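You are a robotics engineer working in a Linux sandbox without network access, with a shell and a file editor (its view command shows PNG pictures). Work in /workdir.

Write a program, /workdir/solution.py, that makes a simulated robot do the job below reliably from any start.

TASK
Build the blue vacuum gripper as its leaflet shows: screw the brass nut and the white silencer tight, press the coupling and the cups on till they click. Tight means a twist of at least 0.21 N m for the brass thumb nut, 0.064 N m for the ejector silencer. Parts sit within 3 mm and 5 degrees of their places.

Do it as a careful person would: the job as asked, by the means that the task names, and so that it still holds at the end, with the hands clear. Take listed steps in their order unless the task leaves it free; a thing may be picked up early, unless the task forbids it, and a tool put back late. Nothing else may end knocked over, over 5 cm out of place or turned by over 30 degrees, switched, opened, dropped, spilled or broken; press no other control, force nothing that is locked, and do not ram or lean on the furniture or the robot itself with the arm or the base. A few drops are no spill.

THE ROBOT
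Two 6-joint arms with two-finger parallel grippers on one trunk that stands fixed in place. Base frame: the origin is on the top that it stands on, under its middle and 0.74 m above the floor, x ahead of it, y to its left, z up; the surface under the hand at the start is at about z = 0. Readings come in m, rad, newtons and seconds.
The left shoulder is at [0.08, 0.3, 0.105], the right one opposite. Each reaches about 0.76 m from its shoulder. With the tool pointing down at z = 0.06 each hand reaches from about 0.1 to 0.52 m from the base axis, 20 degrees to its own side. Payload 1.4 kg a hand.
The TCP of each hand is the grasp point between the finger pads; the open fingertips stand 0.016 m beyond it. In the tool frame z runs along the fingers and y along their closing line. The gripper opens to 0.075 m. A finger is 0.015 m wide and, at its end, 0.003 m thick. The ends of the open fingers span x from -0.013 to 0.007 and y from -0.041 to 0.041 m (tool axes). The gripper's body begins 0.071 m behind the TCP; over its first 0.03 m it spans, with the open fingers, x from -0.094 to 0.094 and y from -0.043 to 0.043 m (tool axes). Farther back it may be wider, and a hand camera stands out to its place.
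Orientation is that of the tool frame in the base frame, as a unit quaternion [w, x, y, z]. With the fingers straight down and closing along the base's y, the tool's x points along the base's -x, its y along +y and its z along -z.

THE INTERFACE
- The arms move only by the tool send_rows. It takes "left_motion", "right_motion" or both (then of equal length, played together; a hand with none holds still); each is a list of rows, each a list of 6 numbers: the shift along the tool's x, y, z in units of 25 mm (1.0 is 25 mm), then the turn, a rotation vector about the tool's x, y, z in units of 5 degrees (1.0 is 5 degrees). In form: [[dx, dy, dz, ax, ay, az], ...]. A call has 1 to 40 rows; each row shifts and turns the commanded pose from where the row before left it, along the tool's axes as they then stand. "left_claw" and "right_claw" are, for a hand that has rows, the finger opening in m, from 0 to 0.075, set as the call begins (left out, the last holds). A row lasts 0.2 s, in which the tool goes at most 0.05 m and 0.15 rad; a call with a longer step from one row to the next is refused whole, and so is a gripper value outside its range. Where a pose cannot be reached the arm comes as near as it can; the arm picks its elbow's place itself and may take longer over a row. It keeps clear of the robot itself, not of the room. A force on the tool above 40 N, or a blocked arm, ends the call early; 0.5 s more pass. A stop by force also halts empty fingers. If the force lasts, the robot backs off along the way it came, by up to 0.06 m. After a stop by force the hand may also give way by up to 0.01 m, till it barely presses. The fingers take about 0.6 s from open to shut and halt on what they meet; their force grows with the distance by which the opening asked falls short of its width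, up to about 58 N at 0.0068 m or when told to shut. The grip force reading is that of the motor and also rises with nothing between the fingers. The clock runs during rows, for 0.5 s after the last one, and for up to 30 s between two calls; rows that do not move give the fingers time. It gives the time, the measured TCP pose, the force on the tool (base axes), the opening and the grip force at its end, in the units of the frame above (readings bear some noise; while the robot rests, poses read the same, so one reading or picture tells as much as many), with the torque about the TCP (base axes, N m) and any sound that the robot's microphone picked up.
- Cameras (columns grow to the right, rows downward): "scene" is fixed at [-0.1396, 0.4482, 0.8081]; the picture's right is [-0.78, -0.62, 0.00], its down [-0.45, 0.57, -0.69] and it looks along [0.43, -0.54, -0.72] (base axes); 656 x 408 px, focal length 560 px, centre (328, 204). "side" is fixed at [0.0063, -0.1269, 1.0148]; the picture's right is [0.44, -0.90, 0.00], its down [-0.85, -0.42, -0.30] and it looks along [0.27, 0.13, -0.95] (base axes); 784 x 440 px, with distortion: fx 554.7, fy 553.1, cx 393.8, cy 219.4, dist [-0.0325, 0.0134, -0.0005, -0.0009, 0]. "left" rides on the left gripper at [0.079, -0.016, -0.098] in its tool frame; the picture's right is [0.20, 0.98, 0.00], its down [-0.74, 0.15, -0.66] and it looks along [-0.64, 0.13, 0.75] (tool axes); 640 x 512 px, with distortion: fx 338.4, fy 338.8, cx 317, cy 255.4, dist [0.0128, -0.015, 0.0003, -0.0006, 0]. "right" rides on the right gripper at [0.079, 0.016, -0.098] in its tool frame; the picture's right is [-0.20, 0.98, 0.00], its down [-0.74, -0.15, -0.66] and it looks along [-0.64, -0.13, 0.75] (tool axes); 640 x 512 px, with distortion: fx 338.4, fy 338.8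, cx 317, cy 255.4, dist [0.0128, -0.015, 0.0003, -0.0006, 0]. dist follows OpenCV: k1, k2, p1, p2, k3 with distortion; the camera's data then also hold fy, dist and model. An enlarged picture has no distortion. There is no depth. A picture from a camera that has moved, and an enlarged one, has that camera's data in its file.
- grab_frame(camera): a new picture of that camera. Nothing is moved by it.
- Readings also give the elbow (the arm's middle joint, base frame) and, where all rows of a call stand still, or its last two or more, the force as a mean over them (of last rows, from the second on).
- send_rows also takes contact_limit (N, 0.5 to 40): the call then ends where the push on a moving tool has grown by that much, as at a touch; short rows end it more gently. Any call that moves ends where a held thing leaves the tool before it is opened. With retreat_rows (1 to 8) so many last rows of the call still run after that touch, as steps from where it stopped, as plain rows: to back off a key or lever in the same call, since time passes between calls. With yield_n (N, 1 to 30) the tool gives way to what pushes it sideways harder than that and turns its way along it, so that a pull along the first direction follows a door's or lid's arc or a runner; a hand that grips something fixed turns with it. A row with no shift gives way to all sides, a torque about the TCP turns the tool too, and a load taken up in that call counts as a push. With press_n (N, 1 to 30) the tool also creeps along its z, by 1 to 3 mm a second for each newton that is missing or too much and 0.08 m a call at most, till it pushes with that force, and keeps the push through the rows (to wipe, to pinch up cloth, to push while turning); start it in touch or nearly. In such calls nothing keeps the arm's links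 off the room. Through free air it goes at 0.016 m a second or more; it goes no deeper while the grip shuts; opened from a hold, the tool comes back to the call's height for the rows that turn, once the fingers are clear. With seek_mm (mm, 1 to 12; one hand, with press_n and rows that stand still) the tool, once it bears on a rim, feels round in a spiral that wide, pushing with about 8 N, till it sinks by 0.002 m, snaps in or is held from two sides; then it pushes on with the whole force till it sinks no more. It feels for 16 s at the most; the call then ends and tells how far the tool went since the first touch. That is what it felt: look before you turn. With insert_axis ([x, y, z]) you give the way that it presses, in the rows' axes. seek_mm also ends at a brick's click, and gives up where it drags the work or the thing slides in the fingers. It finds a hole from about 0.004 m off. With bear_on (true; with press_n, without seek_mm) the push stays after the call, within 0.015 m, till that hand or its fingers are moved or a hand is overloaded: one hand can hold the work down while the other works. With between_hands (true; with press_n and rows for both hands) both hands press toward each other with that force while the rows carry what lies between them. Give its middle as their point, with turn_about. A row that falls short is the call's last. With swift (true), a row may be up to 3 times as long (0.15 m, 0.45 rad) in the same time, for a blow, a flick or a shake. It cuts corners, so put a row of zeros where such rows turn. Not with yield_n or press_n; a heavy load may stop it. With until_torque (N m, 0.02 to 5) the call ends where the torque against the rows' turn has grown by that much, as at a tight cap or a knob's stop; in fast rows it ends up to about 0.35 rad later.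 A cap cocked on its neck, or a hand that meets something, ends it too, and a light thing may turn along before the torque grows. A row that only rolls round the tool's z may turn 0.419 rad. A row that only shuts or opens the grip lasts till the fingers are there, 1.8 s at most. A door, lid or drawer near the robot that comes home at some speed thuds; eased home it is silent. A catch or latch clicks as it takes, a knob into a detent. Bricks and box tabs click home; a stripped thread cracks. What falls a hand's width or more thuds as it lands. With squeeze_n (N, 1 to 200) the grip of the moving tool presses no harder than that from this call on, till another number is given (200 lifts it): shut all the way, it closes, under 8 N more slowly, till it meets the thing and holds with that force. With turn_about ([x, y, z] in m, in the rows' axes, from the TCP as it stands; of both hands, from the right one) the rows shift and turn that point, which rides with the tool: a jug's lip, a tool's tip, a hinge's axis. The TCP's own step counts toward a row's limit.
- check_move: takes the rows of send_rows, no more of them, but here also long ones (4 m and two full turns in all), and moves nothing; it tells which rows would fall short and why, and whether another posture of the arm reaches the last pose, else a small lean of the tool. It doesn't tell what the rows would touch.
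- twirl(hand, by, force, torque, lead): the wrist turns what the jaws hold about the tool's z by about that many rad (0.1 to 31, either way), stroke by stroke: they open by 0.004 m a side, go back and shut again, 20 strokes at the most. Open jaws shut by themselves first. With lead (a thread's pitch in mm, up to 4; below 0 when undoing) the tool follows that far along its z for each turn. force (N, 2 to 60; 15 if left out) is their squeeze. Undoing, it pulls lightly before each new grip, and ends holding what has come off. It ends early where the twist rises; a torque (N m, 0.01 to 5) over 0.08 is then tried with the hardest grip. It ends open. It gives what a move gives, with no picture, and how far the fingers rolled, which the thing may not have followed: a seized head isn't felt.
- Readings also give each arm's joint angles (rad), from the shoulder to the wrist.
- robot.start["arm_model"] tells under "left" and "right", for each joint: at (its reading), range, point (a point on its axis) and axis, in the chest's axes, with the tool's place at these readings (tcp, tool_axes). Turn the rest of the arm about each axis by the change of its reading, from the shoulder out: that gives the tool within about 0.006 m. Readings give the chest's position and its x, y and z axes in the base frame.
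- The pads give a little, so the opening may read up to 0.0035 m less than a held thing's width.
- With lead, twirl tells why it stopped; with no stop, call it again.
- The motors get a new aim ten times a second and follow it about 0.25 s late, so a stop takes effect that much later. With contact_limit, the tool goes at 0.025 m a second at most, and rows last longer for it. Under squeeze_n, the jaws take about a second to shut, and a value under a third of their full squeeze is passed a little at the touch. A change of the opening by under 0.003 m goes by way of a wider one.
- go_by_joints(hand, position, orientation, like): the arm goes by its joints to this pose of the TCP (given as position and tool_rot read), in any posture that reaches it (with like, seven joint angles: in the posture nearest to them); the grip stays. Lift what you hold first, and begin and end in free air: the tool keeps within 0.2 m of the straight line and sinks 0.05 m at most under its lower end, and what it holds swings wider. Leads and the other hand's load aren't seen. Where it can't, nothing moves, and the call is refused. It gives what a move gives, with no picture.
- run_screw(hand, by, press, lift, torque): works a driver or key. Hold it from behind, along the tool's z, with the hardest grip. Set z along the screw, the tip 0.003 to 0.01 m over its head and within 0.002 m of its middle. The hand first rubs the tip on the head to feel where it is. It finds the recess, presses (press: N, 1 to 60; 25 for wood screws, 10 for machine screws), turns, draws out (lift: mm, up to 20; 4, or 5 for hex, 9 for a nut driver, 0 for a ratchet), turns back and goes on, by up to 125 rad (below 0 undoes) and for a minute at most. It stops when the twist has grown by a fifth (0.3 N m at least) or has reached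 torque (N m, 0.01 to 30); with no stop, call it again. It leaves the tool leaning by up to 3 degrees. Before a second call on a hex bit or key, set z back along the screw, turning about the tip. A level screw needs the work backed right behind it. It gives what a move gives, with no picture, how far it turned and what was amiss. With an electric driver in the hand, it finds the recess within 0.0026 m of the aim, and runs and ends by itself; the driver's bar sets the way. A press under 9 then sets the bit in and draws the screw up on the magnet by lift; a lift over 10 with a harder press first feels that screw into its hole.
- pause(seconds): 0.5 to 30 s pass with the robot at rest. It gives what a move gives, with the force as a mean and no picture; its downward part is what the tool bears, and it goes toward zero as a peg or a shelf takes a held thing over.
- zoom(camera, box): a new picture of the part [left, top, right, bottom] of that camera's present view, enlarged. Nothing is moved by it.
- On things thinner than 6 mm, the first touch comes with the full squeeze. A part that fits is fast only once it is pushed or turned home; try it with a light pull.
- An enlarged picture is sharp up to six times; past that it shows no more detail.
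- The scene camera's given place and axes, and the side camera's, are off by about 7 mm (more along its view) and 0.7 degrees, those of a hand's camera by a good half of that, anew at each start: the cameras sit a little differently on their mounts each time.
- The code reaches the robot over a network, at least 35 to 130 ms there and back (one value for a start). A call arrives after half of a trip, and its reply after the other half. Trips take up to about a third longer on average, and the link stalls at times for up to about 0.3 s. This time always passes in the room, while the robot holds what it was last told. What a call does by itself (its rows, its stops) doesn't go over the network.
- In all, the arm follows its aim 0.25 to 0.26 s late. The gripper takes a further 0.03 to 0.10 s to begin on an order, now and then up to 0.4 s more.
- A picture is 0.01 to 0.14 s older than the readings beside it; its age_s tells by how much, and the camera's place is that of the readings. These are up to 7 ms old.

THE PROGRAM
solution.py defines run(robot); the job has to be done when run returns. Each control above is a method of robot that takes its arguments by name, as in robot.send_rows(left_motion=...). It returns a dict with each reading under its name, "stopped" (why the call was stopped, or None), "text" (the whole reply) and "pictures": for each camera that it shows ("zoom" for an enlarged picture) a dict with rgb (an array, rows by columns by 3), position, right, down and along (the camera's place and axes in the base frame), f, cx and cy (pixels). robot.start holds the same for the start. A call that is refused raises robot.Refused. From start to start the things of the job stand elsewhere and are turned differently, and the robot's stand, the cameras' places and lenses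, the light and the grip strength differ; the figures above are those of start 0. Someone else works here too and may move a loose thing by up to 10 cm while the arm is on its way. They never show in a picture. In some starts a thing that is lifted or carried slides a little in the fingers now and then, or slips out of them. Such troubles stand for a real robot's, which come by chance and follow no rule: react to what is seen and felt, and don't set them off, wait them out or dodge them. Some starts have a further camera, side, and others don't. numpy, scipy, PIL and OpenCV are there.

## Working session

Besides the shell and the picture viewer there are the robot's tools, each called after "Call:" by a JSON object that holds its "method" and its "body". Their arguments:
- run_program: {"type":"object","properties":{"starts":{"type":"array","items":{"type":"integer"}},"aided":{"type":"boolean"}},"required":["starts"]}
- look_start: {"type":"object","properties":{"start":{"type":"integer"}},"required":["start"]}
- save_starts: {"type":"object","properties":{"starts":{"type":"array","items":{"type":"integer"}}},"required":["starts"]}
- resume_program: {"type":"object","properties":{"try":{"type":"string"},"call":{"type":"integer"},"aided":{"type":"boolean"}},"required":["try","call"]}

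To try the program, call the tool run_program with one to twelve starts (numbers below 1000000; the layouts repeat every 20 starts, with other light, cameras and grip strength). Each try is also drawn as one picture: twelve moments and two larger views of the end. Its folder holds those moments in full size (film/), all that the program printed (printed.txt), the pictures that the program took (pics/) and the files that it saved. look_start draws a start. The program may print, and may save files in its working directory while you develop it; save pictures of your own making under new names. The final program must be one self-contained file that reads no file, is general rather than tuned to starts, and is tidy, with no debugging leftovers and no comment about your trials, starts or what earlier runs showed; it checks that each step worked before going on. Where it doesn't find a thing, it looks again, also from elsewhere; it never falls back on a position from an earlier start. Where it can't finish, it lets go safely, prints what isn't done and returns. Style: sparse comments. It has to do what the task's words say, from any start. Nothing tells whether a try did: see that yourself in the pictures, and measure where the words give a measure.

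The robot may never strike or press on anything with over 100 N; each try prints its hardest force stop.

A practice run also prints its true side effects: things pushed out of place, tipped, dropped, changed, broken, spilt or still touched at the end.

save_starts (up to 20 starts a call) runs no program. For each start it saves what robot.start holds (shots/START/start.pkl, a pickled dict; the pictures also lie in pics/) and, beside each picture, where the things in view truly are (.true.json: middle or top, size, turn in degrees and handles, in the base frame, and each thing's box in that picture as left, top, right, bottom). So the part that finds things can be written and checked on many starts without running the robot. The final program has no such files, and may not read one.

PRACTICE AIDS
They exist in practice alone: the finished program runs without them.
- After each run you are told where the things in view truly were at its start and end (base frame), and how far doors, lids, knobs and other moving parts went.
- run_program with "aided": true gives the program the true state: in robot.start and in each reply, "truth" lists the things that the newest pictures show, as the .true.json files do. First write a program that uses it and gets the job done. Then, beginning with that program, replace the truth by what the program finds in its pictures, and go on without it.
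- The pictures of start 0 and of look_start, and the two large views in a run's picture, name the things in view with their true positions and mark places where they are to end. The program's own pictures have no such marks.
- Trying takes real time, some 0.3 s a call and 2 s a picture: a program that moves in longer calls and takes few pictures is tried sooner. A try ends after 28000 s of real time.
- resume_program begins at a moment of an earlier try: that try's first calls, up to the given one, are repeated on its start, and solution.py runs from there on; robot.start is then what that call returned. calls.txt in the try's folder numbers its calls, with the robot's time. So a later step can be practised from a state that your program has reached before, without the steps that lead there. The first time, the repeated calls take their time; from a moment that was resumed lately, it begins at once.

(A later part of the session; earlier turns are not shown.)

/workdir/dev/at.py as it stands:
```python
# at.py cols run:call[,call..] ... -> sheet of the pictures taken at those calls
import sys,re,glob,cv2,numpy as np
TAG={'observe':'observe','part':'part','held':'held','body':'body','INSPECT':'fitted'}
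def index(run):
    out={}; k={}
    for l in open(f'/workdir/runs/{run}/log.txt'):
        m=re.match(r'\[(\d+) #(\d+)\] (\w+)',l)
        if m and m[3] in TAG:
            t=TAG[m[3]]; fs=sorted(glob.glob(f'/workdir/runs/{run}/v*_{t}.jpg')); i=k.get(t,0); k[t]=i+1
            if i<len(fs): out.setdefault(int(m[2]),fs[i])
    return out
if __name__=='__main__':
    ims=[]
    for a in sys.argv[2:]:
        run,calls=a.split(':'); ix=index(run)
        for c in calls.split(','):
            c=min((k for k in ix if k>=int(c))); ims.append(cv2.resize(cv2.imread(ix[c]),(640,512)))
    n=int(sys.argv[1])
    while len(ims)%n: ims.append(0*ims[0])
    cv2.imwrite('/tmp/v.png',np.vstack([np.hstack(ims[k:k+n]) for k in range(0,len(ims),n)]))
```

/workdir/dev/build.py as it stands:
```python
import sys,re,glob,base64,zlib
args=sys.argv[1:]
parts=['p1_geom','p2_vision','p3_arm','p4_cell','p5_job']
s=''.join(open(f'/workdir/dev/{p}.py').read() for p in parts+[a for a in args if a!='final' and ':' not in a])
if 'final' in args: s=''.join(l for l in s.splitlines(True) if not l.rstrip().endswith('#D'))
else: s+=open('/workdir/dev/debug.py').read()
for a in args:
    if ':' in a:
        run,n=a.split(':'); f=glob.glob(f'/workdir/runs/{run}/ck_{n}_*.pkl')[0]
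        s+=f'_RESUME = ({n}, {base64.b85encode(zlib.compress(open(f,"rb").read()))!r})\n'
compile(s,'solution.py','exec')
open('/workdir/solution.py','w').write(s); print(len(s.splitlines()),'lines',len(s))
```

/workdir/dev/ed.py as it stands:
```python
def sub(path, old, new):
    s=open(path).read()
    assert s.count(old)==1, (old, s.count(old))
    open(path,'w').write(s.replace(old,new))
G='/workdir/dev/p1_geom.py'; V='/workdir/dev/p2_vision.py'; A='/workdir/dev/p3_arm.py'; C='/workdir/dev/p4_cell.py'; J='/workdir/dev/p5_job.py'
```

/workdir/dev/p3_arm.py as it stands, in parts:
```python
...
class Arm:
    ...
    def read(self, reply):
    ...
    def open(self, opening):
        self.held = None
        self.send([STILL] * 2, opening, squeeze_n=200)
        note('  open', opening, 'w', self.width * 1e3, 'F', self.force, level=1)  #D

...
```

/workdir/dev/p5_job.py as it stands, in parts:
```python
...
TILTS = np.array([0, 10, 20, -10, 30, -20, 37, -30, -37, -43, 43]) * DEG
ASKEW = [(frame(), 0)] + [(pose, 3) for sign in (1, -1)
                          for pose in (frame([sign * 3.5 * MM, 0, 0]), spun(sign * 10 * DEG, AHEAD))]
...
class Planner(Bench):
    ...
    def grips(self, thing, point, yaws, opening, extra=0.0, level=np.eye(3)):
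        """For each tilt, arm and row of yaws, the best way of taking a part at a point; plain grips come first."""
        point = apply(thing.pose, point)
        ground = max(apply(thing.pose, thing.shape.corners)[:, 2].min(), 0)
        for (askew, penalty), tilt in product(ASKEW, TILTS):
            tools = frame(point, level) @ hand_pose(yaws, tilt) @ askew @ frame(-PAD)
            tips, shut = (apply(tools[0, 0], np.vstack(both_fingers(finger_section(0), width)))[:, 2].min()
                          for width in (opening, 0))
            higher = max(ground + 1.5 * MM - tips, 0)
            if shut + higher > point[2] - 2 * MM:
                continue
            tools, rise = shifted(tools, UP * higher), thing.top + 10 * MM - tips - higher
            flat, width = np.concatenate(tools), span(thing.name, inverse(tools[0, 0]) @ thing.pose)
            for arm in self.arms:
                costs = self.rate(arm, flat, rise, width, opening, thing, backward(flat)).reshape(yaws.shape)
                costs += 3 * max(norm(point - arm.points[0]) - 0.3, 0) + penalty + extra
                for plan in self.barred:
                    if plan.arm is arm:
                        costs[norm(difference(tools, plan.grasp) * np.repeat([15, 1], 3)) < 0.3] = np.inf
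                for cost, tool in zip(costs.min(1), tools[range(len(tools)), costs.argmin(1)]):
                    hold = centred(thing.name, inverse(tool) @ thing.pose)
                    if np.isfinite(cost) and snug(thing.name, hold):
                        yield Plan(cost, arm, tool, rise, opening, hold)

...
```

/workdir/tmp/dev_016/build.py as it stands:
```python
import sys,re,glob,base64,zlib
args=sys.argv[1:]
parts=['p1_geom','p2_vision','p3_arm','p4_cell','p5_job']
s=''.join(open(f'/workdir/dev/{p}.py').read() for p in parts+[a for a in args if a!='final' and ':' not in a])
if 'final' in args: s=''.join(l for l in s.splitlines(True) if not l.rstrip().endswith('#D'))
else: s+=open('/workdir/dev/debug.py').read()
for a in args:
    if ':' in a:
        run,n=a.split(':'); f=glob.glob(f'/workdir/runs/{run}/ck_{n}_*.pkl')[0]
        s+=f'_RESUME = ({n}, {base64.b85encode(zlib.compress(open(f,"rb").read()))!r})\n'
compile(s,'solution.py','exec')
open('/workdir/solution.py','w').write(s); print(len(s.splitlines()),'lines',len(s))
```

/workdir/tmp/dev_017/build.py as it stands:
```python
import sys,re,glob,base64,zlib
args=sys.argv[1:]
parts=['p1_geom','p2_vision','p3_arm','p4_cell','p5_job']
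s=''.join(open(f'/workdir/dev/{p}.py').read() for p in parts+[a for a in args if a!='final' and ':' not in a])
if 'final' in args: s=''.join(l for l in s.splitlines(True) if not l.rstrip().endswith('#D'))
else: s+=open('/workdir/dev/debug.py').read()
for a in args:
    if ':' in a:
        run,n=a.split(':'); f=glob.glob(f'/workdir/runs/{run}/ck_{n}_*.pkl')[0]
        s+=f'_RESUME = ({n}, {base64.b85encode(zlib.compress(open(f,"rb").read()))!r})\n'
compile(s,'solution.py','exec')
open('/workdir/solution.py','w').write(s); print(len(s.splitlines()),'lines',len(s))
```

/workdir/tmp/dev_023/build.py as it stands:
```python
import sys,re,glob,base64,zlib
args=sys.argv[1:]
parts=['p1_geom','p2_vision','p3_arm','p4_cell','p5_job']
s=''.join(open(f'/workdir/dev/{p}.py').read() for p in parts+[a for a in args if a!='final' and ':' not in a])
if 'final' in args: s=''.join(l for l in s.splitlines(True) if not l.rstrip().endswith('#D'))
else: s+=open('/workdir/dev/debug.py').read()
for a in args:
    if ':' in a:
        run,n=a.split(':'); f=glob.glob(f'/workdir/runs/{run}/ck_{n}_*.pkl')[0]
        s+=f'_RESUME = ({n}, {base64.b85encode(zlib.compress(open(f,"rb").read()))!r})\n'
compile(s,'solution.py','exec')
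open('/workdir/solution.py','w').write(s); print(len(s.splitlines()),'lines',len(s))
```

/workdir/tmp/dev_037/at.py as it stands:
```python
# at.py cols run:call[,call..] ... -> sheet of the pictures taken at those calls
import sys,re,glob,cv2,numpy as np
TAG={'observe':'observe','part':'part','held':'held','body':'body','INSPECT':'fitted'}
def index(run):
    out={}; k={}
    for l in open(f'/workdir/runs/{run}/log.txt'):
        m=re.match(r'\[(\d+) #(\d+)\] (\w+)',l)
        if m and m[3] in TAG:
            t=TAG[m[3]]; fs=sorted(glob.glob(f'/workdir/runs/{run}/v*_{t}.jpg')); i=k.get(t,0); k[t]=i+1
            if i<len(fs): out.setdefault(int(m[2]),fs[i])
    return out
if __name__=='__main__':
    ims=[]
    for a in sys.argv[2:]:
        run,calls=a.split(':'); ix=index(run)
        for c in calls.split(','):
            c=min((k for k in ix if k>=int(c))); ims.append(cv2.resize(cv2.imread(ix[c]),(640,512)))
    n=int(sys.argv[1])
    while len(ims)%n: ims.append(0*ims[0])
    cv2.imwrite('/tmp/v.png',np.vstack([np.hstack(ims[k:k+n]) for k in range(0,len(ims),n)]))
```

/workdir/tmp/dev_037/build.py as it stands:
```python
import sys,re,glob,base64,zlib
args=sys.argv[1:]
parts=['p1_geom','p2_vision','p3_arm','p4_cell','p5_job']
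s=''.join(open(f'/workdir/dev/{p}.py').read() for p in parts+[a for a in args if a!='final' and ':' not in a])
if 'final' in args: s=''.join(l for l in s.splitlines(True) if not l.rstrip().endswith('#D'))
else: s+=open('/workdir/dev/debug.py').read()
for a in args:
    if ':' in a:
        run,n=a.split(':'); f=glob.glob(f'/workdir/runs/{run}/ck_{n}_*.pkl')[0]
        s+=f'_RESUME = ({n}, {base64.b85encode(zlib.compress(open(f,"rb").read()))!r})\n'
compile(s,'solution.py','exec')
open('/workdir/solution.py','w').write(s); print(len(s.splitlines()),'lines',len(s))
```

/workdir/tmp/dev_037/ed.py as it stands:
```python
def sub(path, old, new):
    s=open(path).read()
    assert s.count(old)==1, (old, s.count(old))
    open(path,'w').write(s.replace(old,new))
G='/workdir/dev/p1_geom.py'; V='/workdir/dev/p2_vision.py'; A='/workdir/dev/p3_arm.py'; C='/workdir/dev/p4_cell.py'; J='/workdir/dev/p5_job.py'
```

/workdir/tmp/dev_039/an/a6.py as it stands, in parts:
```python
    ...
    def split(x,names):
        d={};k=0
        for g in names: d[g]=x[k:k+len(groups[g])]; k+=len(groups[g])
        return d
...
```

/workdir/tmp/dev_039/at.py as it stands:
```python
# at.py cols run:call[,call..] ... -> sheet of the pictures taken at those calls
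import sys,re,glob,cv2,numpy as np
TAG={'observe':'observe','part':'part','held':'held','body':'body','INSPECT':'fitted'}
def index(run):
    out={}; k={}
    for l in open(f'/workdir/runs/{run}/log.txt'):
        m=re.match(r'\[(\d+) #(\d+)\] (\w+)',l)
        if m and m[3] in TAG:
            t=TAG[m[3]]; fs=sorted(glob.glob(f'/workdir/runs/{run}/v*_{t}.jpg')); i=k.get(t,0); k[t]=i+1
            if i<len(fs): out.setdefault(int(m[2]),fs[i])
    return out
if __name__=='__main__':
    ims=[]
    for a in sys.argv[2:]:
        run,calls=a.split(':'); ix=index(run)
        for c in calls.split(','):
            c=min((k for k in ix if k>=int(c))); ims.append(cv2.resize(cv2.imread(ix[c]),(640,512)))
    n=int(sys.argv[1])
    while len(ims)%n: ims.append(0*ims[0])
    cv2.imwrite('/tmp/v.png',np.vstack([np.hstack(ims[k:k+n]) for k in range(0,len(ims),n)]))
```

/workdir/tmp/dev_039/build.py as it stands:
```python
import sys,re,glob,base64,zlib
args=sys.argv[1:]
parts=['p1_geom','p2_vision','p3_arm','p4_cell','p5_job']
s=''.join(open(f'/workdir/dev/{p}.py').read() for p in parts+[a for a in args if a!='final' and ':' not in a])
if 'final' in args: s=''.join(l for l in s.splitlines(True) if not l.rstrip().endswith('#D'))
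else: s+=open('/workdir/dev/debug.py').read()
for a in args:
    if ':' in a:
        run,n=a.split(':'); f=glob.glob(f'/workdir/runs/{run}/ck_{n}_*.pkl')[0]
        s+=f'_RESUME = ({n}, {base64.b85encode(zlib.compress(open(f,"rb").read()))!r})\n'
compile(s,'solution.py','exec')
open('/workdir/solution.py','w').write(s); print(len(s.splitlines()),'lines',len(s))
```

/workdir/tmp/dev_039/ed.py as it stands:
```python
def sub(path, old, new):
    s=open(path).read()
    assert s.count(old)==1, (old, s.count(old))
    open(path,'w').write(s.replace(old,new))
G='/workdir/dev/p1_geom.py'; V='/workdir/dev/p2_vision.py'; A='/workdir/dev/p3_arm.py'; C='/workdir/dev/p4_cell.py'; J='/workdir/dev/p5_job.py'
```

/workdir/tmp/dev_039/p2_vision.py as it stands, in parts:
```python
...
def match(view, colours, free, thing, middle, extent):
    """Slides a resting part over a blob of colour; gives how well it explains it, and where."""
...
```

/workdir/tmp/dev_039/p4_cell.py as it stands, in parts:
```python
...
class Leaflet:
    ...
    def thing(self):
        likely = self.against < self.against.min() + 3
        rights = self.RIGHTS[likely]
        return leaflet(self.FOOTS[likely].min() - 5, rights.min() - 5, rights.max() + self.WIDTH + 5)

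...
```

View /tmp/v.png

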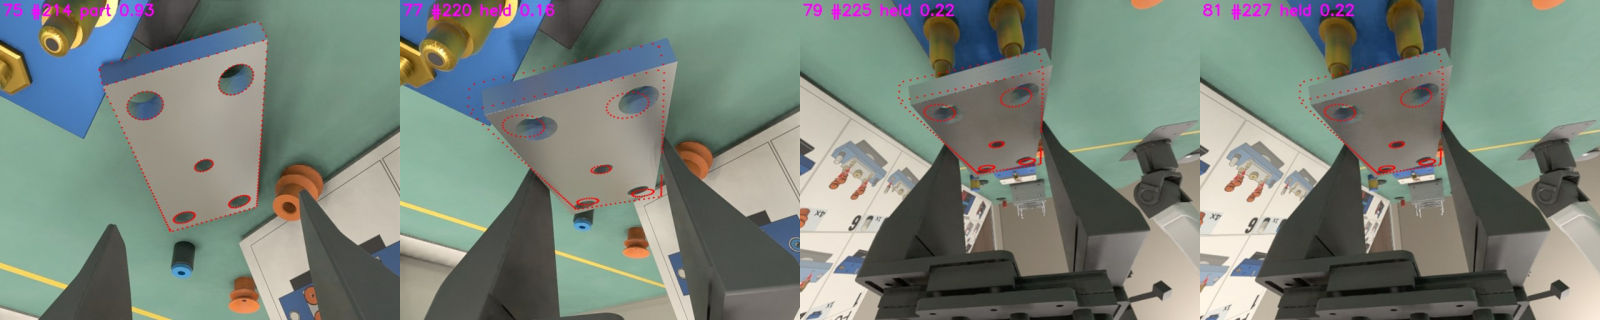

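```bash
cd /workdir && python - <<'P'
import glob,re,collections
t=collections.Counter(); bad=[]
for f in glob.glob('runs/03[1-7]_*/log.txt')+glob.glob('runs/03[89]_*/log.txt')+glob.glob('runs/040_*/log.txt'):
    for l in open(f):
        m=re.match(r'\[\d+ #(\d+)\] held (\w+) \[([^\]]*)\]',l)
        if m:
            t[m[2]]+=1; s=max(map(float,m[3].split(',')))
            if s<=0.45: bad.append((f.split('/')[1].replace('_start',':'),m[1],m[2],s))
print(t); print(sorted(bad))
P
grep -E "PLAN|in tool|TROUBLE|shut|held" runs/040_start360/log.txt | awk '/#139\]/,/#153\]/' | cut -c1-150;  grep -E "PLAN|in tool|TROUBLE|shut|held" runs/040_start361/log.txt | awk '/#157\]/,/#198\]/' | cut -c1-150
```

```text
Counter({'stem': 1318, 'cup': 753, 'plate': 380, 'nut': 188, 'coupling': 168, 'silencer': 144})
[('031:143', '106', 'stem', 0.28), ('031:143', '110', 'stem', 0.28), ('033:158', '167', 'nut', 0.42), ('034:300', '557', 'cup', 0.45), ('034:303', '164', 'stem', 0.23), ('034:303', '168', 'stem', 0.27), ('034:303', '188', 'stem', 0.18), ('034:303', '193', 'stem', 0.33), ('034:303', '195', 'stem', 0.22), ('034:306', '144', 'stem', 0.43), ('034:306', '146', 'stem', 0.43), ('034:307', '44', 'stem', 0.38), ('034:309', '390', 'stem', 0.4), ('034:309', '805', 'cup', 0.2), ('034:309', '810', 'cup', 0.19), ('034:309', '845', 'cup', 0.44), ('037:183', '117', 'stem', 0.27), ('037:183', '122', 'stem', 0.21), ('038:342', '319', 'plate', 0.17), ('038:342', '324', 'plate', 0.17), ('038:342', '326', 'plate', 0.2), ('038:342', '334', 'plate', 0.16), ('038:342', '347', 'plate', 0.22), ('038:342', '359', 'plate', 0.21), ('038:342', '374', 'plate', 0.21), ('039:344', '149', 'plate', 0.25), ('039:360', '207', 'plate', 0.34), ('039:363', '120', 'stem', 0.26), ('039:363', '125', 'stem', 0.27), ('040:342',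 '220', 'plate', 0.16), ('040:342', '225', 'plate', 0.22), ('040:342', '227', 'plate', 0.22), ('040:342', '238', 'plate', 0.15), ('040:342', '251', 'plate', 0.35), ('040:342', '262', 'plate', 0.36), ('040:363', '129', 'stem', 0.22), ('040:363', '134', 'stem', 0.32)]
[224 #139] PLAN plate direct [ 390.4 -185.     4.8]mm right 15.3 tilt 32 None [ 0.  15.6  6.5]mm
[234 #145] in tool [-0.4  0.5 -0.1  0.4 -2.4 -3.2]
  [238 #146]   shut 28 w 0 16.5 F [ 1.39 -0.42  0.36]
  [240 #147]   shut 28 w 0 16.7 F [500. -40. 250.]mm
  [241 #148]   shut 28 w 0 16.3 F [ 190. -220.  400.]mm
[243 #150] TROUBLE the fingers missed the plate
[247 #153] PLAN plate towing [ 375.8 -169.8    5.3]mm right 11 tilt 15 [ 30. -52.   0.]mm [-0.  0.  7.]mm
[241 #157] PLAN plate direct [422.8 -80.9   5.9]mm left 15.1 tilt 31 None [-0.   1.7  6.5]mm
[261 #164] in tool [ 1.  -0.3  0.2 -3.1  0.8 -0.8]
[264 #165] TROUBLE the left arm was stopped: stopped in row 3 (left hand): the held thing left the tool; the commanded pose is now the measured one
[264 #165] PLAN plate towing [424.3 -79.7   4.2]mm right 7.9 tilt 15 [ 17.5 -30.3   0. ]mm [ 17. -45.   7.]mm
[288 #175] in tool [ 0.1 -0.1 -1.1 -0.7  1.1  4.1]
[296 #181] PLAN plate direct [430.2 -99.2   6.2]mm left 18.8 tilt 31 None [-0.  15.7  6.6]mm
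[318 #190] in tool [ 2.6  0.1  2.2  5.9  3.6 -3. ]
  [322 #191]   shut 28 w 0 8.1 F [-1.32  1.38  0.17]
  [323 #192]   shut 28 w 0 9.2 F [-5.1  4.  -1.1]
  [324 #193]   shut 28 w 0 7.9 F [-5.   4.1 -0.9]
[327 #195] TROUBLE the fingers missed the plate
[332 #198] PLAN plate towing [417.3 -95.1   4.2]mm right 8.3 tilt 15 [35.  0.  0.]mm [0. 0. 7.]mm
```

```bash
cd /workdir && python - <<'P'
exec(open('/workdir/dev/ed.py').read())
sub(J,"in product(ASKEW, TILTS):","in product(ASKEW[:1] if thing.name == 'plate' else ASKEW, TILTS):")
P
python dev/at.py 6 040_start363:123,129,134 037_start183:111,117,122 && python -c "
import cv2; im=cv2.imread('/tmp/v.png'); cv2.imwrite('/tmp/v.png',cv2.resize(im,None,fx=1800/im.shape[1],fy=1800/im.shape[1],interpolation=3))"; grep -E "PLAN|TROUBLE|shut|held|part " runs/040_start363/log.txt | awk '/#11[0-9]\]/,/#16[0-9]\]/' | cut -c1-130 | head -16
```

```text
[197 #117] PLAN stem shifting [  33.  -150.4    7.8]mm left 11.1 tilt 30 [ 114.8 -190.8   11.6]mm [ 4.6  7.9 23.5]mm
[217 #121] part stem [0.57, 0.16, 0.59, 0.2, 0.19, 0.14] 89 [  34.8 -167.6   10.8]mm [ -4.2   5.2  -0.8   3.8   1.2 103.2]
  [229 #127]   shut 28 w 46 23.7 F [ 0.7 -0.6  1.6]
[230 #129] held stem [0.19, 0.2, 0.22] 28 31 [ -1.6 -23.4  12.6]mm [ 0.68  0.13 -0.32 -0.4   0.    0.59] axis [  -0.6 1000. ]
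[230 #130] part stem [0.15, 0.18, 0.21, 0.15, 0.16, 0.21] 28 [  43.3 -164.8   11.4]mm [ 8.5  2.8  0.7 -1.2 -0.6 54.9]
[238 #134] held stem [0.32, 0.23, 0.32] 28 45 [ -2.4 -23.5  13.4]mm [-0.11 -0.05  0.43  1.25 -0.01 -0.66] axis [   0.7 1000. ]
[247 #138] PLAN stem righting [ 120.8 -166.4    7.8]mm left 11.4 tilt 43 [124.4 -48.5   0. ]mm [-5.3  0.  30.4]mm
[255 #142] part stem [0.82, 0.3] 78 [ 114.6 -185.8   12.1]mm [  -0.2    3.     0.5    3.3   -1.3 -116.8]
  [266 #148]   shut 28 w 11 28.4 F [0.09 0.83 0.15]
[267 #150] held stem [0.96, 0.98, 0.98] 2 55 [-20.8  -0.1  28.1]mm [-0.8 -0.1 -0.3 -1.  -4.1 -1.5] axis [834.   -1.8]
[277 #154] held stem [0.91, 0.89, 0.91] 2 50 [-20.7  -0.1  28. ]mm [ 0.1 -0.  -0.   0.1  2.5  0.2] axis [832.6  -1.6]
[284 #158] PLAN stem direct [123.6 -52.8  23.5]mm right 3.1 tilt 0 None [-6.3  0.  22.6]mm
[294 #162] part stem [0.03, 0.01] 4 [131.5 -52.2   3.6]mm [ 7.9  0.6  3.6 -0.  -0.1  0. ]
```

View /tmp/v.png

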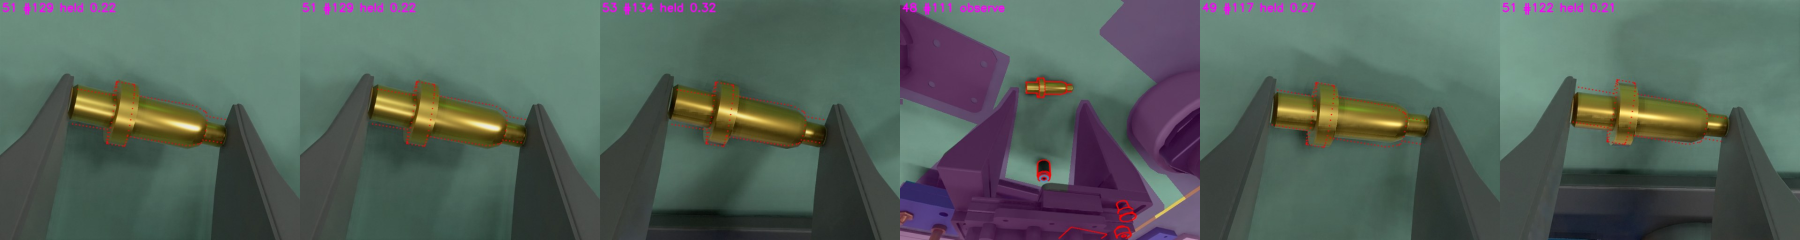

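```bash
cd /workdir && python dev/build.py final && awk 'length>120{print FILENAME": "FNR": "length}' solution.py; python - <<'P'
import ast,re,collections
src=open('/workdir/solution.py').read(); t=ast.parse(src)
names=collections.Counter(re.findall(r'[A-Za-z_]\w*',src))
for n in ast.walk(t):
    if isinstance(n,(ast.FunctionDef,ast.ClassDef)) and names[n.name]<2: print('unused def',n.name)
    if isinstance(n,ast.Attribute) and isinstance(n.ctx,ast.Store) and names[n.attr]<2: print('unused attr',n.attr)
    if isinstance(n,ast.Name) and isinstance(n.ctx,ast.Store) and names[n.id]<2: print('unused name',n.id)
for f in ast.walk(t):
    if isinstance(f,ast.FunctionDef):
        st={n.id for n in ast.walk(f) if isinstance(n,ast.Name) and isinstance(n.ctx,ast.Store)}|{a.arg for a in f.args.args}
        ld={n.id for n in ast.walk(f) if isinstance(n,ast.Name) and isinstance(n.ctx,ast.Load)}
        if st-ld-{'_','self'}: print(f.name,st-ld-{'_','self'})
print(re.findall(r'.*\b(?:note|show|mark|_state)\(.*',src))
P
python dev/build.py
```

```text
2160 lines 109717
unused def run
edges {'eye'}
parking {'arm'}
[]
2262 lines 117180
```

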